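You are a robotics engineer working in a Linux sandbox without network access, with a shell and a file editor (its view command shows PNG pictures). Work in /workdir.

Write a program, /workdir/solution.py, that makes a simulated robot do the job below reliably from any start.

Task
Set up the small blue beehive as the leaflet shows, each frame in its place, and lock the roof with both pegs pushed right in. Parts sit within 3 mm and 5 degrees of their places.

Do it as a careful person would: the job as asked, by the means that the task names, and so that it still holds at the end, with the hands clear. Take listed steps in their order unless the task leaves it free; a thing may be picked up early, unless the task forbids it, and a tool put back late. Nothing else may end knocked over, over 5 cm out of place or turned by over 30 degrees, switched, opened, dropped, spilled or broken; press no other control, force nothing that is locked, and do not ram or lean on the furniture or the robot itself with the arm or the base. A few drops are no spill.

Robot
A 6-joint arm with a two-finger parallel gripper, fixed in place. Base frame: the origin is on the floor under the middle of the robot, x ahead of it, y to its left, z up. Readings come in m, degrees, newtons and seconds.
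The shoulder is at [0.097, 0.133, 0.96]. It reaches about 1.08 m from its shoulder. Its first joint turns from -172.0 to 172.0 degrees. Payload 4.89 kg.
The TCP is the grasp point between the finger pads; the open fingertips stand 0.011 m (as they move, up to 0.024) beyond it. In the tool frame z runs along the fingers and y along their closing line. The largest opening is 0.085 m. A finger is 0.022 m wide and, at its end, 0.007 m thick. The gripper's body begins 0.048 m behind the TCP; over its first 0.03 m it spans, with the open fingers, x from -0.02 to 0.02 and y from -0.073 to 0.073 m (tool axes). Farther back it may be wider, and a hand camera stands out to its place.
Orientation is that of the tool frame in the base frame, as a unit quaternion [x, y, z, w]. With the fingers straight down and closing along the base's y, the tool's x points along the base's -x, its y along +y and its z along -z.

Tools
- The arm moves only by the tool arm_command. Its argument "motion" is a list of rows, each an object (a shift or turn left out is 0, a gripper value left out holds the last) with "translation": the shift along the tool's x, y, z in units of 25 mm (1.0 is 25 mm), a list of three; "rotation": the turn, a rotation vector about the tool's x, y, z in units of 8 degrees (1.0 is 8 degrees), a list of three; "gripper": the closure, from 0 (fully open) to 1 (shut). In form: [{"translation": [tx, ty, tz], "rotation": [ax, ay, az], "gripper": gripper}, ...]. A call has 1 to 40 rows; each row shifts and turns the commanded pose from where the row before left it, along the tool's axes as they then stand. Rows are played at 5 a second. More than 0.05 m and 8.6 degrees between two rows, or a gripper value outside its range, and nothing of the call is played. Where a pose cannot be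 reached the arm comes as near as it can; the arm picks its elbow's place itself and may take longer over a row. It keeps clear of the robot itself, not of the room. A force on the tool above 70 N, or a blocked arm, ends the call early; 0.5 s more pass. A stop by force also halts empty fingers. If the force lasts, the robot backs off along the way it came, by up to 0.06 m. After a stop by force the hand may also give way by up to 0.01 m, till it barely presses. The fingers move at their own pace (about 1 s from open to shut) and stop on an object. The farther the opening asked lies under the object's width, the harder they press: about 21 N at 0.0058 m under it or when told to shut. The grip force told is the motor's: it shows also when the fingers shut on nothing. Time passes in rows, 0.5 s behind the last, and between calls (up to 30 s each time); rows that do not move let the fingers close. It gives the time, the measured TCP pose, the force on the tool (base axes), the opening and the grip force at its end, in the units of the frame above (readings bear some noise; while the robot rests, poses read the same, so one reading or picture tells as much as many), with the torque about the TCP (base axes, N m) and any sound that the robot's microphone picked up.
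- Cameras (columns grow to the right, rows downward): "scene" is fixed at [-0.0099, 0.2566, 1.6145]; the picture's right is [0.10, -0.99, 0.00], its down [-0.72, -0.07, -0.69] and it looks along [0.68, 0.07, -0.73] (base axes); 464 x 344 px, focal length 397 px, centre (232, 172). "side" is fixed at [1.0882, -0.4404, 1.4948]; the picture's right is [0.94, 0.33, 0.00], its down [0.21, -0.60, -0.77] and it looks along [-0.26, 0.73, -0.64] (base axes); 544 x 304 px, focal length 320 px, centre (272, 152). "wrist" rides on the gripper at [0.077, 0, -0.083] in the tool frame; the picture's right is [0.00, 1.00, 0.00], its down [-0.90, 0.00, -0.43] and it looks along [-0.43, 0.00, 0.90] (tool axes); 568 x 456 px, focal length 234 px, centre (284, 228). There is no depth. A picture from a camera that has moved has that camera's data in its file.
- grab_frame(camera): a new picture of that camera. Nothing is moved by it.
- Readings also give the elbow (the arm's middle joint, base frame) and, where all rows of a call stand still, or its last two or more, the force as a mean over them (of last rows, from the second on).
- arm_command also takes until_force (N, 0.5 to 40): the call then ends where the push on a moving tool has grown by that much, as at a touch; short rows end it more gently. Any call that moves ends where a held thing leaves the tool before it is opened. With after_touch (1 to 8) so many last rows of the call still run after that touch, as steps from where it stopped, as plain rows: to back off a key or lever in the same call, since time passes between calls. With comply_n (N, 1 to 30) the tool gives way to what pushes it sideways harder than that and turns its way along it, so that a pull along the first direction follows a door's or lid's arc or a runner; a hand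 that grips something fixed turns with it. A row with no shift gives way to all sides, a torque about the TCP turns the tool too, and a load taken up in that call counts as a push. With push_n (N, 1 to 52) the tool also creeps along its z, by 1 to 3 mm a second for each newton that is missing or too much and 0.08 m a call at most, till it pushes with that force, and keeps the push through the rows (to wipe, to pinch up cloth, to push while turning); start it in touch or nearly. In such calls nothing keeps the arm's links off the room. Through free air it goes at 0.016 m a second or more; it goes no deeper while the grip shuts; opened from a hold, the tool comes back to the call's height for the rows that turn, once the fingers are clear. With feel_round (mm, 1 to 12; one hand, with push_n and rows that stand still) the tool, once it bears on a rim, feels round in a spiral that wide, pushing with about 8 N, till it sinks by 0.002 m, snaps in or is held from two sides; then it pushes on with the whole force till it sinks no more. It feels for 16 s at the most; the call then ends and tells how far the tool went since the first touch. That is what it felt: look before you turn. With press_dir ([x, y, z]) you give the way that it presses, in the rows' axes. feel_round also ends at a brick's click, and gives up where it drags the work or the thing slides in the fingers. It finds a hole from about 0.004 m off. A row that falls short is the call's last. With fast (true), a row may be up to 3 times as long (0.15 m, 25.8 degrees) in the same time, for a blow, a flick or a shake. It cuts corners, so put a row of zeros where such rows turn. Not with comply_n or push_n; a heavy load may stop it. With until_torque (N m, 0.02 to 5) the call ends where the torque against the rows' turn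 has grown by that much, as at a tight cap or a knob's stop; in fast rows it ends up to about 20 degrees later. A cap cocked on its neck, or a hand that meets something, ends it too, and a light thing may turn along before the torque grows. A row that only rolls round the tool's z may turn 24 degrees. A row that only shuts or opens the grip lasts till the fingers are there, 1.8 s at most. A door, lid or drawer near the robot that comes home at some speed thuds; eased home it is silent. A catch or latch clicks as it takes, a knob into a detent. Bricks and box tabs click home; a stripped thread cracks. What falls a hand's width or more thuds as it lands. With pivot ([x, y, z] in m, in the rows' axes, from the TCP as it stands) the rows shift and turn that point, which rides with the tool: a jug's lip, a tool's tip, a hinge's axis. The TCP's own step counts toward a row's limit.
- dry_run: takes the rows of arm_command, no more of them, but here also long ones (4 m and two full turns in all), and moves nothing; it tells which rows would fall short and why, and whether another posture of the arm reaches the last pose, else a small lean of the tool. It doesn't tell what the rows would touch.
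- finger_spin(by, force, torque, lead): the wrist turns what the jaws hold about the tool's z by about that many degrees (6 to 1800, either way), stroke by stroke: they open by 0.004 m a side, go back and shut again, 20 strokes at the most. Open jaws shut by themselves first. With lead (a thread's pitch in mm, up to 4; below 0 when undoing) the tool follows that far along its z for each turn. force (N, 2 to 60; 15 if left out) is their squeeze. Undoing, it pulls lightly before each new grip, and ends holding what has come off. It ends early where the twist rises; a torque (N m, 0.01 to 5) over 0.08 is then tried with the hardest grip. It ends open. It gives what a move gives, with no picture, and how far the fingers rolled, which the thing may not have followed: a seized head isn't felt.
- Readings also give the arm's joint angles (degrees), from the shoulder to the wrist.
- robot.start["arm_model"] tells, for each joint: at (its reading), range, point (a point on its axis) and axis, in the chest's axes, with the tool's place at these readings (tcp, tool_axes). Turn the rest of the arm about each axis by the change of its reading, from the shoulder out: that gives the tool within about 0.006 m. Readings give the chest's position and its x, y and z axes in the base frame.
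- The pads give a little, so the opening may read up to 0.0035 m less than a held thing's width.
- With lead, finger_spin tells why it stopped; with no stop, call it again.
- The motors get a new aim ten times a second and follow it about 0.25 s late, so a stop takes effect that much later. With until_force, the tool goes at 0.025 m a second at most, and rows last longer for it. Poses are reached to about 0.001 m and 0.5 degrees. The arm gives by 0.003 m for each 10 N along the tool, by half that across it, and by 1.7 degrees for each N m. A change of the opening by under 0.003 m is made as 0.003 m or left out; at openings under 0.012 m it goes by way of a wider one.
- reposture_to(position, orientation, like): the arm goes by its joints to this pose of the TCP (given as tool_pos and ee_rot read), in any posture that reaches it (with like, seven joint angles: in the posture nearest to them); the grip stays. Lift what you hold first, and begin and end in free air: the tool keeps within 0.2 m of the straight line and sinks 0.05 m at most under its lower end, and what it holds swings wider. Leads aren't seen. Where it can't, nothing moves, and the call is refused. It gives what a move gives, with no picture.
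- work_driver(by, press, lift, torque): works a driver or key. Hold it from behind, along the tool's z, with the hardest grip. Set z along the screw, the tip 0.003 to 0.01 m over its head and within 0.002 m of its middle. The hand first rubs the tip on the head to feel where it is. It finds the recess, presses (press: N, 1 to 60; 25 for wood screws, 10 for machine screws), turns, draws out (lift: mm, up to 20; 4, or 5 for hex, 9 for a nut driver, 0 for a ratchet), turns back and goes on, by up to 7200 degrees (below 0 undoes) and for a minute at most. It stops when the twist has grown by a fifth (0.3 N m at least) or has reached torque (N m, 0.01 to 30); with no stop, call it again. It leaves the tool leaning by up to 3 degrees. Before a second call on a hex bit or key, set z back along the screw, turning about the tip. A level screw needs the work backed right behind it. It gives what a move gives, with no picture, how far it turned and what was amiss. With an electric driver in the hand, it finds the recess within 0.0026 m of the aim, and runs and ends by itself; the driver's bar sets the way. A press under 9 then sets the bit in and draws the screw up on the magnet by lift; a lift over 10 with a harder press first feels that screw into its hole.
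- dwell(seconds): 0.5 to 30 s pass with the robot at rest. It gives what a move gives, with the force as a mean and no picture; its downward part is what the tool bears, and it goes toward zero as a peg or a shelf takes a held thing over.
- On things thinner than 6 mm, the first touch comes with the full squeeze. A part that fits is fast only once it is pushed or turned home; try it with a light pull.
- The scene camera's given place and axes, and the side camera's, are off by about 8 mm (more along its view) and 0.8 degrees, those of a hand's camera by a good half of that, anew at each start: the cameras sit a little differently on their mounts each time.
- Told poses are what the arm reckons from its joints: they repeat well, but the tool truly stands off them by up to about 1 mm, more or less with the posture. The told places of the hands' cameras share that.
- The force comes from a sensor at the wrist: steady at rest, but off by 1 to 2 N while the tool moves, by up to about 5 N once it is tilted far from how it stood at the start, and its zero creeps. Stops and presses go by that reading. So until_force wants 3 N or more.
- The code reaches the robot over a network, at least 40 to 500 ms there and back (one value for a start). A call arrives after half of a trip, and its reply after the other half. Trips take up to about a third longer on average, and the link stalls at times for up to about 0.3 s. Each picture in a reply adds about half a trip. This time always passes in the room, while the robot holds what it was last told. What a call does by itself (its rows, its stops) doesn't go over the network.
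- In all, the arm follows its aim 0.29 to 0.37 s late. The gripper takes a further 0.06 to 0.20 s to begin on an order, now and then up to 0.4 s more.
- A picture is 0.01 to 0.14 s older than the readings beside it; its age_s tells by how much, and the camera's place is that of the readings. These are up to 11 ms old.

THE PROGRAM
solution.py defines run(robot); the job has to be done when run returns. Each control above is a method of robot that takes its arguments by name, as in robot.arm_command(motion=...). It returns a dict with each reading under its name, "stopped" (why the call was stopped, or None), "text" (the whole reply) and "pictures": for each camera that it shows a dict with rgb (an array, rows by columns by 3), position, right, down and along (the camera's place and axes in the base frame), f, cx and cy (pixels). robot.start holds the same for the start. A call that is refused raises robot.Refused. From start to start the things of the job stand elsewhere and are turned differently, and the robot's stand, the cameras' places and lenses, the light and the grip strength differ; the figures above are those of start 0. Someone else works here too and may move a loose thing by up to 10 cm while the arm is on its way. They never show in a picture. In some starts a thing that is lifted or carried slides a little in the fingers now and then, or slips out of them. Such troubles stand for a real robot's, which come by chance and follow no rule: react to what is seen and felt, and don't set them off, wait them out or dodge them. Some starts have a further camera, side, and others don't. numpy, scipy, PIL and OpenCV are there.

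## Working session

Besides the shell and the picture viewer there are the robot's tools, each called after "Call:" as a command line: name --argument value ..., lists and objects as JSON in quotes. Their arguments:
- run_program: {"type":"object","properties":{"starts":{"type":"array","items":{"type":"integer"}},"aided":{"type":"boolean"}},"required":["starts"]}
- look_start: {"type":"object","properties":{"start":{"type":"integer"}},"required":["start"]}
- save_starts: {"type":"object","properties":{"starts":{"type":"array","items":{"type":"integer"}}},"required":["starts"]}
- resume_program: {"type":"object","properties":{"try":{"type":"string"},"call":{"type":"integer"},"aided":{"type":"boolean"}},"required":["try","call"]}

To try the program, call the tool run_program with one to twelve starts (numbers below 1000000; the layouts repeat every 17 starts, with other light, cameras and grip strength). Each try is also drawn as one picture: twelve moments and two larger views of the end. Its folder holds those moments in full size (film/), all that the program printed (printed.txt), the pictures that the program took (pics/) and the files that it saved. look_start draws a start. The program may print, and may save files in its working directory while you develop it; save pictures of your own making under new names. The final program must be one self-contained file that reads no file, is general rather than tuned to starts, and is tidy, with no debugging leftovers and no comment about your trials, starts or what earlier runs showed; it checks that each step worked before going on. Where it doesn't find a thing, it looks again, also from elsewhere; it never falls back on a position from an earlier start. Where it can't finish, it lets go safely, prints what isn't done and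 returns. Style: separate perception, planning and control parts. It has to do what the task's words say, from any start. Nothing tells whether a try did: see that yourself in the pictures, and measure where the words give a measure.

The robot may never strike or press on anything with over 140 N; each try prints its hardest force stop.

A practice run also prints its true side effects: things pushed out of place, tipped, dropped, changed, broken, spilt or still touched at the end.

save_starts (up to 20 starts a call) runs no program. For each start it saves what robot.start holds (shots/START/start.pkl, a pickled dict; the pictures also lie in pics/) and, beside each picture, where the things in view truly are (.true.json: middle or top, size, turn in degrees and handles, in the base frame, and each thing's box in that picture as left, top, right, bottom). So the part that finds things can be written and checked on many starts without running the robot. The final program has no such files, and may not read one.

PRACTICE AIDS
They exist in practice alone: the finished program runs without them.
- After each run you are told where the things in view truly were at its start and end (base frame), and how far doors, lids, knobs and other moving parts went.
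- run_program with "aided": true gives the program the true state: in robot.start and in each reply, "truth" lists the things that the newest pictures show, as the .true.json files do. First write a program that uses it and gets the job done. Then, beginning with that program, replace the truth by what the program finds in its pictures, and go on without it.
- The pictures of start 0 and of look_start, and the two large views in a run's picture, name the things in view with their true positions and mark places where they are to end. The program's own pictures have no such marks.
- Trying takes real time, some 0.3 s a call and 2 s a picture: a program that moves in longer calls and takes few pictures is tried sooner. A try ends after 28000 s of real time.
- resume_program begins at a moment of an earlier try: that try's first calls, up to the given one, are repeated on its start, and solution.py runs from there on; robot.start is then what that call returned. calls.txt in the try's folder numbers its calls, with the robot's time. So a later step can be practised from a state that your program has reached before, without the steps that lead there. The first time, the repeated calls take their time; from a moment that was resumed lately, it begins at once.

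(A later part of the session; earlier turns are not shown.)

```bash
cd /workdir && cat src/d_detect.py
```

```text
# ======================================================================================
# Perception: finding parts
# ======================================================================================

def ramp(values, low, high):
    return np.clip((values - low) / (high - low), 0, 1)


class Colours:
    """How much each pixel of a picture looks like each of the kit's colours, from 0 to 1."""

    def __init__(self, rgb, valid):
        red, green, blue = np.moveaxis(rgb.astype(np.float32), -1, 0)
        total = red + green + blue + 30
        self.valid = valid
        self.redder, self.yellower = 100 * (red - green) / total, 100 * (green - blue) / total
        self.light = total / (np.percentile(total[valid], 65) if valid.any() else 1.0)

    def like(self, colour):
        redder, yellower, light = self.redder, self.yellower, self.light
        return self.valid * {
            "blue": lambda: ramp(redder + yellower, 0, -5),
            "red": lambda: ramp(redder - yellower, 10, 18) * ramp(redder, 20, 27),
            "green": lambda: ramp(redder, 0, -5) * ramp(yellower, 3, 8),
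            "yellow": lambda: ramp(yellower - redder, 1, 6) * ramp(yellower, 11, 15) * ramp(redder, -2, 3),
            "pink": lambda: ramp(redder, 4, 8) * ramp(yellower, 4, 1.5) * ramp(light, 0.5, 0.8),
            "grey": lambda: ramp(np.hypot(redder, yellower), 7, 4) * ramp(light, 0.4, 0.6),
            "wood": lambda: ramp(redder, 2, 5) * ramp(redder, 24, 18) * ramp(yellower, 3, 6) * ramp(light, 0.6, 0.85),
            "brown": lambda: ramp(redder, 2, 6) * ramp(redder, 28, 22) * ramp(light, 0.95, 0.7),
            "dark": lambda: ramp(light, 0.8, 0.5)}[colour]()


class Chart:
    """A level rectangle of the room, drawn from the views as seen from straight above."""

    def __init__(self, views, frame, size, cell):
        self.frame, self.cell = frame, cell
        self.counts = np.rint(np.asarray(size) / cell).astype(int)
        xs, ys = (cell * (np.arange(count) - count / 2) for count in self.counts)
        points = apply(frame, np.dstack([*np.meshgrid(xs, ys), np.zeros(self.counts[::-1])]))
        self.cover = np.zeros(self.counts[::-1], np.float32)
        rgb = np.zeros((*self.cover.shape, 3), np.float32)
        field = np.zeros(self.cover.shape, np.complex64)
        for view in views:
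            pixels = view.project(points)[0].astype(np.float32)
            steep = (view.eye[2] - frame[2, 3]) / np.linalg.norm(points - view.eye, axis=2)
            weight = (cv2.remap(view.open_sight, pixels, None, cv2.INTER_NEAREST) * np.maximum(steep, 0) ** 3
                      * (steep > 0.45)).astype(np.float32)
            if weight.any():
                left, top, width, height = cv2.boundingRect((weight > 0).astype(np.uint8))
                part = np.s_[top:top + height, left:left + width]
                signal, seen = (cv2.remap(image, pixels[part], None, cv2.INTER_LINEAR, borderMode=cv2.BORDER_REPLICATE)
                                for image in (view.signal, view.rgb))
                field[part] += weight[part] * edge_field(signal)
                rgb[part] += weight[part][..., None] * seen
                self.cover += weight
        self.colours = Colours(rgb / np.maximum(self.cover, 1e-3)[..., None], self.cover > 0)
        self.layers = edge_layers(field / np.maximum(self.cover, 1e-3), 1)

    def total(self, images, offsets):
        """The mean of the images, each moved back by its offset in the chart's plane."""
        cells = np.rint(offsets[:, :2] / self.cell).astype(int)
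        rows, columns = self.cover.shape
        total = np.zeros((rows, columns), np.uint16)
        for image, (x, y) in zip(images, cells):
            if abs(x) < columns and abs(y) < rows:
                total[max(-y, 0):rows - max(y, 0), max(-x, 0):columns - max(x, 0)] += \
                    image[max(y, 0):rows + min(y, 0), max(x, 0):columns + min(x, 0)]
        return total * np.float32(1 / 255 / len(cells))

    def matches(self, face, count):
        """The best places for a part's top face in the chart, each as a score and a pose of the part."""
        likeness = {colour: (255 * self.colours.like(colour)).astype(np.uint8) for colour in face.colours}
        step = min(12.0, np.degrees(2.5 * self.cell / face.radius))
        yaws = np.linspace(0, face.period, int(face.period / step) + 1, endpoint=False)
        best, best_yaw = np.zeros_like(self.cover), np.zeros_like(self.cover)
        for yaw in yaws:
            turned = turn(Z, yaw)
            score = np.sqrt(np.multiply(*(
                self.total([self.layers[k] for k in layer_of(apply(turned, normals))], apply(turned, points))
                for points, normals in face.sides)))
            for colour, points in face.colours.items():
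                score *= 0.15 + 0.85 * self.total([likeness[colour]] * len(points), apply(turned, points))
            best_yaw[score > best] = yaw
            np.maximum(best, score, out=best)
        found = []
        for _ in range(count):
            row, column = np.unravel_index(best.argmax(), best.shape)
            place = self.cell * (np.array([column, row]) - self.counts / 2)
            found.append((float(best[row, column]),
                          self.frame @ flat_pose(*place, 0, best_yaw[row, column]) @ face.to_part))
            cv2.circle(best, (int(column), int(row)), int(14 * MM / self.cell), 0, -1)
        return found


class Face:
    """The top face by which a resting part is found: points on its outline, and points that have known colours.

    `rest` is the part's pose over the ground, `centre` the middle of the face (mm, in the part's frame), and the
    outline repeats after a turn by `period`. Edges along and across count apart, so that stripes do not match.
    """

    def __init__(self, shape, rest, centre, period, tags=None, **colours):
        middle = apply(rest, MM * np.array(centre, float))
        self.height, self.period = middle[2], period
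        self.to_part = pose(-middle) @ rest
        self.colours = {colour: MM * np.array([(x, y, 0) for x, y in spots]) for colour, spots in colours.items()}
        points = apply(self.to_part, shape.points)
        normals = np.cross(shape.tangents @ rest[:3, :3].T, Z)
        on_face = ((np.abs(points[:, 2]) < 4 * MM) & (np.linalg.norm(normals, axis=1) > 0.95)
                   & (shape.kinds == Shape.CONVEX) & np.isin(shape.point_tags, tags or shape.tags))
        self.radius = np.linalg.norm(points[on_face], axis=1).max()
        self.sides = []
        for across in (False, True):
            chosen = np.flatnonzero(on_face & ((np.abs(normals[:, 0]) > np.abs(normals[:, 1])) == across))
            chosen = chosen[np.linspace(0, len(chosen) - 1, min(len(chosen), 20)).astype(int)]
            self.sides.append((points[chosen] * (1, 1, 0), normals[chosen]))


def resting(shape, rotation):
    """The pose of a part that lies on the ground, turned this way."""
    return shift(z=-apply(rotation, shape.corners)[:, 2].min()) @ rotation


def lattice(xs, ys):
    return list(itertools.product(xs, ys))


HIVE, BOARD, RACK, HOLDER = hive_shape(), board_shape(), rack_shape(), holder_shape()
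SHAPES = {"roof": roof_shape(), "crown board": crown_shape(), "feeder": frame_shape("feeder"),
          "honey frame": frame_shape("honey"), "wax frame": frame_shape("wax"), "gate": gate_shape(),
          "queen cage": cage_shape(), "cork": cork_shape(), "peg": peg_shape()}
COUNTS = dict.fromkeys(SHAPES, 1) | {"honey frame": 2, "wax frame": 2, "peg": 2}


def top_faces(kind):
    """The faces that a part of this kind shows from above as it stands or lies."""
    shape, upright, racked = SHAPES[kind], np.eye(4), shift(z=97 * MM)
    face = functools.partial(Face, shape)
    if kind == "roof":
        return [face(upright, (0, 0, 118), 180, ["handle"], brown=lattice((-40, -20, 0, 20, 40), (0,)),
                     grey=lattice((-60, 0, 60), (-35, 35)))]
    if kind == "crown board":
        return [face(upright, (0, 0, 11), 360, dark=[(-18, -9), (-18, 9), (69, 0), (75, 0)])]
    if kind == "feeder":
        return [face(racked, (0, 0, 0), 180, green=lattice((-9, 9), (-50, 0, 50)))]
    if kind == "honey frame":
        return [face(racked, (0, 0, 0), 180, red=lattice((-3, 3), (-28, 0, 28)))]
    if kind == "wax frame":
        return [face(racked, (0, 0, 0), 180, wood=lattice((-4, 4), (-52, -25, 0, 25, 52)))]
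    if kind == "gate":
        return [face(upright, (0, 0, 52), 180, yellow=lattice((-18, -6, 6, 18), (0,)))]
    if kind == "queen cage":
        return [face(upright, (0, 0, 54), 180, pink=lattice((-4, 4), (-12, 0, 12))),
                face(resting(shape, turn(Y, 86)), (-5, 0, 27), 180, pink=lattice((-23, 0, 23), (-12, 12)))]
    if kind == "cork":
        return [face(upright, (0, 0, 23), 1, ["head"], wood=lattice((-6, 6), (-6, 6)))]
    return [face(shift(z=8 * MM), (0, -12, 8), 180, ["head"], brown=lattice((-4, 4), (-8, 0, 8)))]


FACES = {kind: top_faces(kind) for kind in SHAPES}


def nearest_views(views, point, count):
    """The views that show a point best."""
    showing = [view for view in views if view.sees(point[None])[0]]
    return sorted(showing, key=lambda view: np.linalg.norm(view.eye - point))[:count]


def overlaps(shape, at, bodies):
    """Whether a part at this pose would stand inside one of the bodies."""
    points = apply(at, shape.surface)
    inside = np.zeros(len(points), bool)
    for solids, place in bodies:
        local = apply(inverse(place), points)
        for solid in solids:
            inside |= solid.distance(local) < -1.5 * MM
    return inside.mean() > 0.03 or any(solids is shape.solids and np.linalg.norm(
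        apply(place, shape.middle) - apply(at, shape.middle)) < 12 * MM for solids, place in bodies)


def borne(point, bodies):
    """Whether something lies right under a point."""
    return any(solid.distance(apply(inverse(at), [point - 3 * MM * Z]))[0] < 0
               for solids, at in bodies for solid in solids)


def find(kind, views, area, size, levels, bodies, count):
    """Poses of up to `count` parts of a kind that rest on one of the levels of an area, clear of the known bodies."""
    shape, matches = SHAPES[kind], []
    for face, level in itertools.product(FACES[kind], levels):
        chart = Chart(views, area @ shift(z=level + face.height), size, 1.5 * MM)
        for score, at in chart.matches(face, count + 4):
            top = at @ inverse(face.to_part)
            if score > 0.3 and borne(top[:3, 3] - face.height * Z, bodies) and not overlaps(shape, at, bodies):
                matches.append((score, top, face))
    fits = []
    for score, top, face in sorted(matches, key=lambda match: -match[0])[:count + 3]:
        near = nearest_views(views, top[:3, 3], 4)
        for angle in (0, 180)[:2 if face.period == 180 else 1] if near else ():
            found = settle(shape, near, top @ turn(Z, angle) @ face.to_part, 3, 6, bodies=bodies, tries=1)
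            if found.good(0.55, 50):
                fits.append((score + found.support * found.count / (found.count + 30), found.at))
    poses = []
    for _, at in sorted(fits, key=lambda pair: -pair[0]):
        if len(poses) < count and not overlaps(shape, at, [(shape.solids, other) for other in poses]):
            poses.append(at)
    return poses


# ======================================================================================
# Perception: the hive, and the hand camera's true place
# ======================================================================================

HIVE_BOX, HIVE_FRONT = HIVE.only("rim", "inside", "corner"), HIVE.only("guide", "hole")
RIM = Face(HIVE, np.eye(4), (0, 0, 116), 180, ["rim", "inside"],
           blue=lattice((-96, 96), (-50, 0, 50)) + lattice((-60, 0, 60), (-64, 64)))
LEVEL = freedom(30, (0.02, 0.02, 10))


def spot_hive(view, ceiling):
    """Rough poses of the hive in a picture of the room, best first: blue patches whose top fits the rim."""
    mask = (Colours(cv2.blur(view.rgb, (3, 3)), view.open_sight > 0).like("blue") > 0.8).astype(np.uint8)
    mask = cv2.morphologyEx(mask, cv2.MORPH_CLOSE, np.ones((5, 5), np.uint8))
    _, _, stats, middles = cv2.connectedComponentsWithStats(mask)
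    areas = stats[:, cv2.CC_STAT_AREA]
    found = []
    for patch in 1 + np.argsort(-areas[1:])[:6]:
        matches = []
        for height in np.arange(ceiling - 0.4, ceiling, 0.025):
            point = view.on_level(middles[patch], height)
            size = np.sqrt(areas[patch]) * np.linalg.norm(point - view.eye) / view.focal
            if 0.08 < size < 0.3 and np.hypot(*point[:2]) < 1.15:
                matches += Chart([view], pose(point), (0.42, 0.42), 3 * MM).matches(RIM, 1)
        found += sorted(matches, key=lambda match: -match[0])[:1]
    return [at for score, at in sorted(found, key=lambda match: -match[0]) if score > 0.27]


def sight_hive(view, rough):
    """The pose of the hive's box from one view from above, turned as the rough pose is."""
    matches = []
    for rise in span(0.09, 0.01):
        matches += Chart([view], rough @ shift(z=RIM.height + rise), (0.44, 0.38), 2 * MM).matches(RIM, 1)
    fits = [fit(HIVE_BOX, [view], at @ turn(Z, 0 if at[:3, 0] @ rough[:3, 0] > 0 else 180), LEVEL, (6, 5, 4, 3, 2, 1.5))
            for _, at in sorted(matches, key=lambda match: -match[0])[:3]]
    return max(fits, key=lambda found: found.support)


def face_entrance(views, at):
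    """The hive's pose or its half turn, whichever has the entrance where the views show it."""
    return max((at, at @ turn(Z, 180)), key=lambda turned: check(HIVE_FRONT, views, turned).evidence)


def calibrate(views, at):
    """Finds the hive's pose and the hand camera's true place together, from views taken all round the hive."""
    marks = MM * rectangle(102, 67, 116)
    search = offset_grid(span(12, 1.5), span(12, 1.5), span(12, 3), span(1, 1))
    state, sightings = np.zeros(12), []

    def misses(values):
        apart = [apply(told @ twist(values[:6]) @ seen, marks) - apply(at @ twist(values[6:]), marks)
                 for told, seen in sightings]
        return np.concatenate([np.ravel(apart) / MM, values / np.concatenate([MOUNT_FREEDOM, LEVEL])])

    for view in views:
        view.camera, expected = view.told @ twist(state[:6]), at @ twist(state[6:])
        best = search[edge_scores(HIVE_BOX, [view], expected, search, 1).argmax()]
        found = fit(HIVE_BOX, [view], expected @ best, freedom(5, 1), (4, 3, 2, 1.5, 1.5))
        if found.good(0.6):
            sightings.append((view.told, inverse(view.camera) @ found.at))
            state = least_squares(misses, state, loss="soft_l1", x_scale=0.01).x
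    found, mount = fit(HIVE_BOX, views, at @ twist(state[6:]), LEVEL, (3, 3, 2), mount=twist(state[:6]))
    return fit(HIVE, views, face_entrance(views, found.at), LEVEL, (2, 1.5, 1.5), mount=mount)


# ======================================================================================
# Perception: what stands where
# ======================================================================================

STEADY = freedom((1.2, 1.2, 0.7), (0.05, 0.05, 1.2))
SEATED = freedom(1.5, 1.0)
RESTING = freedom((30, 30, 0.8), (0.1, 0.1, 20))
TILTED = freedom((30, 30, 6), (5, 5, 20))
HELD = freedom((6, 0.4, 6), (1.5, 8, 2))
TABLE_TOP = -12 * MM
TABLE = [box((-900, 900), (-500, 900), (-100, -12))]
LEAFLET = [box((-900, 900), (255, 900), (-12, 275))]
ROOF_FRONT = SHAPES["roof"].only("front")


class Thing:
    """A part of the kit, or a stand. While it sits in another thing or in the hand, it moves with that."""

    def __init__(self, kind, shape, at):
        self.kind, self.shape = kind, shape
        self.base, self.local = None, at

    @property
    def at(self):
        return self.local if self.base is None else self.base.at @ self.local

    @at.setter
    def at(self, at):
        self.local = at if self.base is None else inverse(self.base.at) @ at

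    @property
    def middle(self):
        return apply(self.at, self.shape.middle)

    def attach(self, base):
        at, self.base = self.at, base
        self.at = at


def levelled(at):
    return flat_pose(*at[:3, 3], yaw_of(at))


class Scene:
    """What is known to stand on the table. `bench` is the frame of the hive as it was first found."""

    def __init__(self, hive):
        self.hive = Thing("hive", HIVE, hive)
        self.bench = hive
        self.things = [self.hive]

    def bodies(self, *without):
        return [(TABLE, self.bench), (LEAFLET, self.bench)] + [
            (thing.shape.solids, thing.at) for thing in self.things if thing not in without]

    def occluders(self, *without):
        return self.bodies(*without)[2:]

    def blanket(self, height):
        """A body that covers the whole table up to a height, for ways that must clear things not yet seen."""
        return [box((-900, 900), (-500, 900), (-100, height / MM))], self.bench

    def parts(self, kind):
        return [thing for thing in self.things if thing.kind == kind]

    def missing(self):
        return [kind for kind, count in COUNTS.items() if len(self.parts(kind)) < count]

    def add_board(self, views):
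        found = settle(BOARD, views, self.bench @ shift(y=-55 * MM), 40, 4, bodies=self.occluders())
        self.things.append(Thing("board", BOARD, found.at))

    def add_parts(self, views, middle, size):
        """Looks for every missing part in an area of the table, and for the stands that new parts stand in."""
        area = self.bench @ shift(*apply(inverse(self.bench), middle)[:2])
        for kind in self.missing():
            for at in find(kind, views, area, size, (0.0, TABLE_TOP), self.bodies()[:1] + self.occluders(),
                           COUNTS[kind] - len(self.parts(kind))):
                self.things.append(Thing(kind, SHAPES[kind], at))
        for frame in self.parts("feeder")[:0 if self.parts("rack") else 1]:
            self.add_stand("rack", RACK, views, [frame.at @ shift(x * MM, 0, -97 * MM) for x in span(92, 46)])
        for gate in self.parts("gate")[:0 if self.parts("holder") else 1]:
            self.add_stand("holder", HOLDER, views, [gate.at, gate.at @ turn(Z, 180)])

    def add_stand(self, kind, shape, views, guesses):
        near = nearest_views(views, guesses[0][:3, 3] + 0.05 * Z, 4) or views
        found = max((settle(shape, near, at, 4, 2, bodies=self.occluders(), tries=1) for at in guesses),
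                    key=lambda found: found.support)
        self.things.append(Thing(kind, shape, found.at))

    def gone(self, thing, view):
        """Whether the view shows clearly that a thing is no longer where it was."""
        found = fit(thing.shape, [view], thing.at, STEADY, (4, 3, 2), self.occluders(thing))
        return found.count >= max(50, len(thing.shape.points) / 6) and found.support < 0.35

    def track(self, thing, views):
        """Fits a resting thing near where it was last seen. Tells whether it is there; None if it is out of sight."""
        bodies = self.occluders(thing)
        at = levelled(thing.at) if thing is self.hive else thing.at
        found = fit(thing.shape, views, at, STEADY, bodies=bodies)
        if found.count < 25:
            return None
        if found.support < 0.72:
            moved = settle(thing.shape, views, at, 8, 8, RESTING, bodies)
            found = moved if moved.good(found.support + 0.1, 40) else found
        if found.support < 0.65 and thing is not self.hive:
            tilted = fit(thing.shape, views, found.at, TILTED, (6, 5, 4, 3, 2, 1.5, 1.5), bodies)
            found = tilted if tilted.good(found.support + 0.15, 40) else found
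        if found.good(0.5):
            thing.at = found.at
        return found.good(0.5)

    def track_placed(self, thing, views, guesses):
        """Fits a part that was let go, and may not have gone all the way in. Tells whether it was seen."""
        bodies = self.occluders(thing)
        fits = [fit(thing.shape, views, guess, SEATED, bodies=bodies) for guess in guesses]
        found = max(fits, key=lambda other: other.support + 0.04 * (other is fits[0]))
        if found.support < 0.7:
            tilted = max((fit(thing.shape, views, guess, TILTED, (8, 6, 5, 4, 3, 2, 1.5, 1.5), bodies)
                          for guess in guesses), key=lambda other: other.support)
            found = tilted if tilted.support > found.support + 0.12 else found
        if found.good(0.5):
            thing.at = found.at
        return found.good(0.5)

    def track_held(self, thing, view):
        """Fits the part in the hand, which may have slid or swung between the pads. Tells whether it was seen."""
        pads = view.tool @ shift(z=fingertip(view.opening) - 6 * MM)
        found = fit(thing.shape, [view], thing.at, HELD, frame=pads)
        if found.support < 0.8 or gap(found.at, thing.at)[0] > 1.5 * MM:
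            grid = offset_grid(span(12, 1.5), zs=span(12, 1.5), turns=span(20, 2.5), axis=Y)
            slid = best_fit(thing.shape, [view], thing.at, pads, grid, 2, HELD, tries=4)
            found = slid if slid.support > found.support + 0.03 else found
        if found.good(0.5):
            thing.at = found.at
        return found.good(0.5)
```

```bash
cd /workdir && cat src/e_kinematics.py src/f_clearance.py src/g_grips.py
```

```text
# ======================================================================================
# Planning: reach
# ======================================================================================

DOWN = np.diag([-1.0, 1.0, -1.0, 1.0])


def hand_pose(point, heading, lean=0.0, sway=0.0):
    """The tool at a point, fingers down, its camera looking towards the heading.

    A positive lean swings the fingers towards the heading, which lowers the camera; sway tips them sideways.
    """
    return pose(point) @ turn(Z, heading) @ turn(Y, -lean) @ turn(X, sway) @ DOWN


class Kinematics:
    """The arm's measures, and its joint angles for a tool pose (elbow up, wrist not flipped)."""

    def __init__(self, start):
        model = start["arm_model"]
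        chest = pose(start["chest position"], np.array(start["chest axes"]).T)
        foot, _, _, elbow, wrist, hub, _ = apply(chest, model["point"])
        tcp = apply(chest, model["tcp"])
        side = chest[:3, :3] @ model["axis"][1]
        fingers = chest[:3, :3] @ model["axis"][6]

        def in_plane(v):
            return np.linalg.norm(v - (v @ side) * side)

        self.foot = foot
        self.upper, self.fore = in_plane(elbow - foot), in_plane(wrist - elbow)
        self.fore_offset, self.offset = (wrist - foot) @ side, (hub - foot) @ side
        self.hand = (tcp - hub) @ fingers
        self.link = np.linalg.norm(tcp - self.hand * fingers - hub)
        self.limits = np.delete(np.array(model["range"]), 2, axis=0)

    def wrist_axes(self, point, fingers):
        """The wrist's centre, the normal of the arm's plane, and the direction of the link before the wrist."""
        centre = point - self.hand * fingers
        out = centre - self.foot
        swing = np.arctan2(out[1], out[0]) - np.arcsin(min(1.0, self.offset / np.hypot(*out[:2])))
        side = np.array([-np.sin(swing), np.cos(swing), 0.0])
        return centre, side, unit(np.cross(fingers, side))

    def roll(self, tool):
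        """The last joint's angle."""
        link = self.wrist_axes(tool[:3, 3], tool[:3, 2])[2]
        return np.degrees(np.arctan2(link @ tool[:3, 1], -link @ tool[:3, 0]))

    def rolled(self, point, fingers, roll):
        """The tool pose with the fingers this way and the last joint at this angle."""
        link = self.wrist_axes(point, fingers)[2]
        return pose(point, np.column_stack([-link, np.cross(fingers, -link), fingers])) @ turn(Z, roll)

    def solve(self, tool):
        """The six joint angles and points along the arm's outer links, or None if out of reach."""
        fingers = tool[:3, 2]
        centre, side, link = self.wrist_axes(tool[:3, 3], fingers)
        ahead = np.cross(side, Z)
        hub = centre - self.link * link
        out, up = (hub - self.foot) @ ahead, (hub - self.foot)[2]
        cosine = (out ** 2 + up ** 2 - self.upper ** 2 - self.fore ** 2) / (2 * self.upper * self.fore)
        if abs(cosine) > 1:
            return None
        bend = np.arccos(cosine)
        lift = np.arctan2(out, up) - np.arctan2(self.fore * np.sin(bend), self.upper + self.fore * cosine)
        pitch = np.arctan2(link @ ahead, link[2])
        pitch += 2 * np.pi * (pitch < -np.pi / 2)
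        joints = np.degrees([np.arctan2(ahead[1], ahead[0]), lift, bend, lift + bend + np.pi / 2 - pitch,
                             np.pi / 2 - np.arcsin(fingers @ side), np.radians(self.roll(tool))])
        wrist = hub - (self.offset - self.fore_offset) * side
        elbow = self.foot + self.upper * (np.sin(lift) * ahead + np.cos(lift) * Z) + self.fore_offset * side
        links = [centre + 0.03 * fingers, centre - 0.02 * fingers, hub, hub - 0.02 * link, (hub + wrist) / 2, wrist,
                 *(wrist + share * (elbow - wrist) for share in (0.15, 0.3, 0.5, 0.75))]
        return joints, np.array(links)

    def swing(self, start, end, share):
        """A pose on the way round the robot's foot, with the last joint turning evenly and so within its range."""
        ends = np.array([start[:3, 3], end[:3, 3]]) - self.foot
        radii, angles = np.hypot(ends[:, 0], ends[:, 1]), np.arctan2(ends[:, 1], ends[:, 0])
        weights = np.array([1 - share, share])
        radius, angle = weights @ radii, weights @ angles
        point = self.foot + [radius * np.cos(angle), radius * np.sin(angle), weights @ ends[:, 2]]
        fingers = unit(sum(weight * turn(Z, np.degrees(angle - own))[:3, :3] @ tool[:3, 2]
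                           for weight, own, tool in zip(weights, angles, (start, end))))
        return self.rolled(point, fingers, weights @ [self.roll(start), self.roll(end)])
# ======================================================================================
# Planning: clearance and routes
# ======================================================================================

LINK_RADIUS = 52 * MM
NEAREST_WRIST = 0.29
TRAVEL_MARGIN = 12 * MM


@functools.cache
def hand_points(millimetres):
    """Points on the hand's surface at an opening (tool frame), and the room that each one needs round it."""
    solids = hand_solids(millimetres)
    groups = [(solid.surface(4 * MM), 0.0) for solid in solids[0:2] + solids[4:6]]
    groups += [(solid.surface(8 * MM), 1.5 * MM) for solid in solids[2:4] + solids[6:]]
    groups += [(MM * np.array([(0, 0, z) for z in range(-100, -190, -20)]), 43 * MM),
               (box((60, 92), (-46, 46), (-112, -76)).surface(12 * MM), 5 * MM),
               (box((30, 60), (-15, 15), (-125, -95)).surface(12 * MM), 5 * MM)]
    return (np.vstack([points for points, _ in groups]),
            np.concatenate([np.full(len(points), room) for points, room in groups]))


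def clearance(points, room, bodies, enough=30 * MM):
    """The least free distance between points, each with room round it, and bodies; at most `enough`."""
    room = np.broadcast_to(room, len(points))
    least = enough
    for solids, at in bodies:
        local = apply(inverse(at), points)
        low, high = (local - room[:, None]).min(0) - least, (local + room[:, None]).max(0) + least
        for solid in solids:
            if (solid.high > low).all() and (solid.low < high).all():
                least = min(least, (solid.distance(local) - room).min())
    return least


class Load:
    """What the hand is like on a way: its opening, and the shape that it holds with its pose in the tool frame."""

    def __init__(self, opening, shape=None, hold=None):
        self.points, self.room = hand_points(int(np.clip(round(opening / MM), 0, 85)))
        if shape is not None:
            self.points = np.vstack([self.points, apply(hold, shape.surface)])
            self.room = np.concatenate([self.room, np.zeros(len(shape.surface))])


class Leg:
    """A stretch of a route: the tool's pose as a function of the share of the way."""

    def __init__(self, along):
        self.along = along
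        poses = [along(share) for share in np.linspace(0, 1, 7)]
        self.length, self.angle = 6 * np.max([gap(a, b) for a, b in zip(poses, poses[1:])], axis=0)

    def poses(self, step, turn_step):
        count = int(max(self.length / step, self.angle / turn_step)) + 1
        return [self.along(share) for share in np.linspace(0, 1, count + 1)]


def line(start, end):
    return Leg(lambda share: blend(start, end, share))


class Planner:
    """Tells where the arm can go without touching anything, and by which way."""

    def __init__(self, start):
        self.arm = Kinematics(start)
        self.bracket = inverse(tool_pose(start)) @ camera_pose(start["pictures"]["wrist"])

    def links(self, tool):
        """Points along the arm, or None where the pose is out of easy reach or the arm would meet itself."""
        solved = self.arm.solve(tool)
        if solved is None:
            return None
        (swing, _, bend, pitch, yaw, roll), links = solved
        fine = (abs(swing) < 165 and 14 < bend < 152 and 10 < pitch < 215 and 25 < yaw < 155 and abs(roll) < 172
                and np.hypot(*(links[1] - self.arm.foot)[:2]) > NEAREST_WRIST)
        return links if fine else None

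    def free(self, tool, load, bodies):
        """The free distance round the arm, the hand and its load; far below zero where it is out of reach."""
        links = self.links(tool)
        if links is None:
            return -1.0
        return clearance(np.vstack([apply(tool, load.points), links]),
                         np.concatenate([load.room, np.full(len(links), LINK_RADIUS)]), bodies)

    def passes(self, leg, load, bodies, margin, step=15 * MM):
        poses = leg.poses(step, 6.0)
        return (all(self.links(tool) is not None for tool in poses[1:])
                and all(self.free(tool, load, bodies) >= margin for tool in poses[1:]))

    def raised(self, tool, height, inward):
        out = tool.copy()
        out[2, 3] = max(tool[2, 3], height)
        out[:2, 3] -= inward * unit((tool[:3, 3] - self.arm.foot)[:2])
        return out

    def ways_up(self, tool, height, load, bodies):
        """A free way from a pose up to a height, as its corners: straight up, or partly inwards if reach is short."""
        margin = min(TRAVEL_MARGIN / 2, self.free(tool, load, bodies) - 0.7 * MM)
        for inward, share in ((0, 0), (0.04, 0.5), (0.04, 0), (0.09, 0.5), (0.09, 0), (0.15, 0)):
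            corners = [tool, self.raised(tool, tool[2, 3] + share * (height - tool[2, 3]), 0),
                       self.raised(tool, height, inward)]
            corners = [tool] + [b for a, b in zip(corners, corners[1:]) if gap(a, b)[0] > 0.1 * MM]
            if all(self.passes(line(a, b), load, bodies, margin) for a, b in zip(corners, corners[1:])):
                return corners
        return None

    def route(self, start, end, load, bodies, beneath=()):
        """Legs that lead from one pose to another over the bodies, and on the way across over those beneath; or None."""
        ends = min(self.free(start, load, bodies), self.free(end, load, bodies))
        if self.links(end) is None:
            return None
        distance, angle = gap(start, end)
        if distance < 0.06 and angle < 20 and self.passes(line(start, end), load, bodies,
                                                          min(TRAVEL_MARGIN, ends - 0.7 * MM), 5 * MM):
            return [line(start, end)]
        for height in min(start[2, 3], end[2, 3]) + 0.03 * np.arange(13):
            up, down = self.ways_up(start, height, load, bodies), self.ways_up(end, height, load, bodies)
            if up is None or down is None:
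                continue
            across = Leg(functools.partial(self.arm.swing, up[-1], down[-1]))
            if self.passes(across, load, [*bodies, *beneath], TRAVEL_MARGIN):
                down = down[::-1]
                return [*map(line, up, up[1:]), across, *map(line, down, down[1:])]
        return None

    def viewpoints(self, point, distance, heading, lean):
        """Reachable tool poses whose camera has the point well in view, those nearest to the wish first."""
        choices = sorted(itertools.product(range(-180, 180, 15), (-20, -10, 0, 10, 20, 30, 40, 50)),
                         key=lambda choice: abs(choice[0]) / 45 + abs(choice[1]) / 15)
        sight = self.bracket[:3, :3] @ unit((0, -0.12, 1))
        for more_heading, more_lean in choices:
            if -30 <= lean + more_lean <= 45:
                tool = hand_pose(point, heading + more_heading, lean + more_lean)
                tool = tool @ pose(-self.bracket[:3, 3] - distance * sight)
                if self.links(tool) is not None:
                    yield tool
# ======================================================================================
# Planning: the leaflet's steps, and grips for them
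# ======================================================================================

STANDOFF = 0.07


class Step:
    """A part's place in the thing that takes it, the way it goes in, and how far before it to stop and look (mm)."""

    def __init__(self, name, kind, site, place, stops, way=-Z):
        self.name, self.kind, self.site = name, kind, site
        self.place, self.way, self.stops = place, way, MM * np.array(stops)
        self.part = None

    def before(self, distance):
        """The part's pose in its site, this far before its place."""
        return pose(-distance * self.way) @ self.place


def leaflet():
    def place(*millimetres):
        return pose(MM * np.array(millimetres))

    frames = [("honey frame", 1), ("honey frame", 4), ("wax frame", 2), ("wax frame", 3), ("feeder", 5)]
    return [Step("gate in its guides", "gate", "hive", place(0, -72, 12), (36,)),
            *(Step(f"{kind} in slot {slot}", kind, "hive", place(36 * (slot - 3), 0, 110), (105, 26))
              for kind, slot in frames),
            Step("crown board on the hive", "crown board", "hive", place(0, 0, 111), (70, 14)),
            Step("cork in the round hole", "cork", "crown board", place(72, 0, 2), (45, 17)),
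            Step("queen cage in the slot", "queen cage", "crown board", place(-18, 0, -31), (75, 49)),
            Step("roof on the hive", "roof", "hive", place(0, 0, 74), (85,)),
            Step("left peg in", "peg", "roof", place(-54, -74.5, 12), (60, 27), Y),
            Step("right peg in", "peg", "roof", place(54, -74.5, 12), (60, 27), Y)]


class Grip:
    """A way to hold a part: its width there (mm), and the hand's pose at the fingertips in the part's frame."""

    def __init__(self, width, tips, cost=0.0):
        self.width, self.tips, self.cost = width * MM, tips, cost
        self.tool = self.swayed(0)

    def swayed(self, degrees):
        """The tool's pose when it is tipped sideways about the pads; the part rights itself as it is lifted."""
        return self.tips @ shift(z=-6 * MM) @ turn(X, degrees) @ shift(z=6 * MM - fingertip(self.width))


def grip_over(width, x, lowest, heading, lean, cost=0.0):
    """A grip whose pads are centred over a spot on the part's x axis and reach down to a height."""
    tips = turn(Z, heading)[:3, 0] * 5 * np.tan(np.radians(lean)) + (x, 0, lowest + 11 * abs(np.sin(np.radians(lean))))
    return Grip(width, hand_pose(MM * tips, heading, lean), cost + abs(lean) / 20)


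def grip_before(width, farthest, lowest, lean, cost):
    """A grip that leans away from a wall behind the part: its pads reach to a limit in y and down to a height."""
    tips = (0, farthest - 11 * np.cos(np.radians(lean)), lowest + 11 * np.sin(np.radians(lean)))
    return Grip(width, hand_pose(MM * np.array(tips), 90, lean), cost)


def grips(kind):
    """The ways to hold a part of this kind for putting it in its place."""
    if kind == "gate":
        return [grip_before(48, 3, 32, lean, abs(lean - 20) / 10) for lean in (15, 20, 25)]
    if kind == "crown board":
        return [grip_over(20, 23, 14, heading, lean, 2 * abs(np.cos(np.radians(heading))))
                for heading in range(0, 360, 30) for lean in (0, 10)]
    if kind == "cork":
        return [grip_over(28, 0, 11.5, heading, lean, abs(heading - 90) / 90)
                for heading in (30, 60, 90, 120, 150) for lean in (0, 10)]
    if kind == "queen cage":
        standing = [grip_over(width, 0, 44, heading, lean)
                    for width, heading in ((16, 90), (16, 270), (36, 0), (36, 180)) for lean in (0, 10, 20)]
        return standing + [Grip(36, hand_pose(MM * np.array((-1.5, 0, 46.5)), heading, lean), 3)
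                           for heading, lean in ((0, 45), (180, -45))]
    if kind == "roof":
        return [grip_over(14, 0, 102, heading, lean) for heading in (0, 180) for lean in (0, 10, -10, 20, -20)]
    if kind == "peg":
        return [grip_before(16, -3.5, -6.5, lean, abs(lean - 25) / 10) for lean in (20, 25, 30)]
    return [grip_over(22, 0, -8, 90, lean) for lean in (0, 10)]


PINCHES = {"peg": [(16, X, (0, -12, 0))],
           "queen cage": [(36, Y, (0, 0, 47)), (30, Y, (0, 0, 24)), (54, Z, (0, 0, 27)), (16, X, (0, 0, 48))],
           "gate": [(48, X, (0, 0, 34)), (8, Y, (0, 0, 40)), (52, Z, (0, 0, 26))],
           "cork": [(28, X, (0, 0, 16)), (23, Z, (0, 0, 11.5))]}


def moving_grips(kind):
    """Further grips, good enough to move a part to a better spot: from all round each pair of parallel sides."""
    found = grips(kind)
    for width, axis, centre in PINCHES.get(kind, ()):
        for sign, angle, depth in itertools.product((1, -1), range(0, 360, 15), (5, 2.5, 0)):
            across = np.roll(axis, 1)
            axes = np.column_stack([across, sign * axis, np.cross(across, sign * axis)])
            found.append(Grip(width, pose(MM * np.array(centre), axes) @ turn(Y, angle) @ shift(z=depth * MM),
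                              1 - depth / 5))
    return found


def symmetries(kind):
    """The turns after which a part looks and fits the same."""
    if kind == "cork":
        return [turn(Z, angle) for angle in range(0, 360, 15)]
    if kind == "peg":
        return [turn(Y, angle) for angle in range(0, 360, 90)]
    return [turn(Z, angle) for angle in ((0,) if kind in ("roof", "crown board") else (0, 180))]


class Transfer:
    """How to take a part: the turn that renames its sides, the grip, and the hand's sway and opening as it comes."""

    def __init__(self, symmetry, grip, sway, opening, cost):
        self.symmetry, self.grip, self.opening, self.cost = symmetry, grip, opening, cost
        self.tool = grip.swayed(sway)


class Handling:
    """Chooses grips that suit both where a part lies and where it is to go."""

    def __init__(self, planner):
        self.planner = planner

    def strain(self, tool):
        """A cost for poses near the ends of the arm's range."""
        (_, _, bend, _, _, roll), _ = self.planner.arm.solve(tool)
        return (roll / 150) ** 4 + 2 * ramp(bend, 35, 14)

    def standoff(self, tool, load, bodies, distance=STANDOFF):
        """A pose from which the hand gets to this one in a straight line, or None."""
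        margin = min(3 * MM, self.planner.free(tool, load, bodies) - 0.7 * MM)
        back = -tool[:3, 2]
        inward = -unit((tool[:3, 3] - self.planner.arm.foot) * (1, 1, 0))
        slide = tool[:3, 0] * (inward @ tool[:3, 0])
        for way, share in itertools.product((back, Z, unit(back + 0.4 * slide)), (1.0, 0.6)):
            start = pose(share * distance * way) @ tool
            if self.planner.passes(line(tool, start), load, bodies, margin, 7 * MM):
                return start
        return None

    def release_gap(self, tool, width, way, bodies):
        """How far before this pose the hand has to let go for its opening fingers to stay clear; None if too far."""
        load = Load(width + 4 * MM)
        for distance in MM * np.arange(0, 21):
            if self.planner.free(pose(-distance * way) @ tool, load, bodies) >= 0.8 * MM:
                return distance
        return None

    def takings(self, kind, at, choices, bodies):
        """Ways to take a part with these grips, each given with a cost: one way for each grip, the best first."""
        options = []
        for (grip, cost), symmetry, sway in itertools.product(choices, symmetries(kind), (0, 6, -6, 12, -12)):
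            tool = at @ symmetry @ grip.swayed(sway)
            if tool[2, 2] < -0.55 and self.planner.links(tool) is not None:
                cost += grip.cost + self.strain(tool) + abs(sway) / 2 + 1 + tool[2, 2]
                options += [Transfer(symmetry, grip, sway, min(WIDEST, grip.width + spare * MM), cost + more)
                            for spare, more in ((14, 0), (9, 0.5), (6, 1.5))]
        offered = set()
        for option in sorted(options, key=lambda option: option.cost):
            tool, load = at @ option.symmetry @ option.tool, Load(option.opening)
            if (option.grip not in offered and self.planner.free(tool, load, bodies) >= 0.8 * MM
                    and self.standoff(tool, load, bodies) is not None):
                offered.add(option.grip)
                yield option

    def placings(self, choices, step, site, bodies, most=20 * MM):
        """Those of the grips with which a part can be brought to its place, each with a cost."""
        found = []
        for grip in choices:
            tool, first = site @ step.place @ grip.tool, site @ step.before(step.stops[0]) @ grip.tool
            if tool[2, 2] < -0.55 and self.planner.links(tool) is not None and self.planner.links(first) is not None:
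                early = self.release_gap(tool, grip.width, site[:3, :3] @ step.way, bodies)
                if early is not None and early <= most:
                    found.append((grip, self.strain(tool) + early / (5 * MM)))
        return found

    def stagings(self, part, choices, scene):
        """Steps that set a part down on the board where one of these grips can take it, each with its cost."""
        board, bodies = scene.parts("board")[0], scene.bodies(part)
        others, options = scene.bodies(part, board)[2:], []
        for face, yaw in itertools.product(FACES[part.kind], range(0, 360, 45)):
            for x in (60, 0, 120, -60, 180, -120, -180, -240):
                place = flat_pose(x * MM, -110 * MM, face.height, yaw) @ face.to_part
                if clearance(apply(board.at @ place, part.shape.surface), 0, others) > 22 * MM:
                    taking = next(self.takings(part.kind, board.at @ place, choices, bodies), None)
                    if taking is not None:
                        options.append((taking.cost, Step("staging", part.kind, "board", place, (25,))))
                    break
        return options

    def plan(self, part, step, scene):
        """How to take a part and the step to take it to: its own step if a grip suits both, else a staging."""
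        bodies = scene.bodies(part)
        choices = self.placings(grips(part.kind), step, scene.parts(step.site)[0].at, bodies)
        direct = next(self.takings(part.kind, part.at, choices, bodies), None)
        if direct is not None:
            return direct, step
        moves = [(grip, 0) for grip in moving_grips(part.kind)]
        takings = list(itertools.islice(self.takings(part.kind, part.at, moves, bodies), 30))
        options = [(taking.cost + cost, taking, staging)
                   for cost, staging in self.stagings(part, choices, scene) for taking in takings]
        for _, taking, staging in sorted(options, key=lambda option: option[0]):
            if self.placings([taking.grip], staging, scene.parts("board")[0].at, bodies, 0):
                return taking, staging
        return None, None
```

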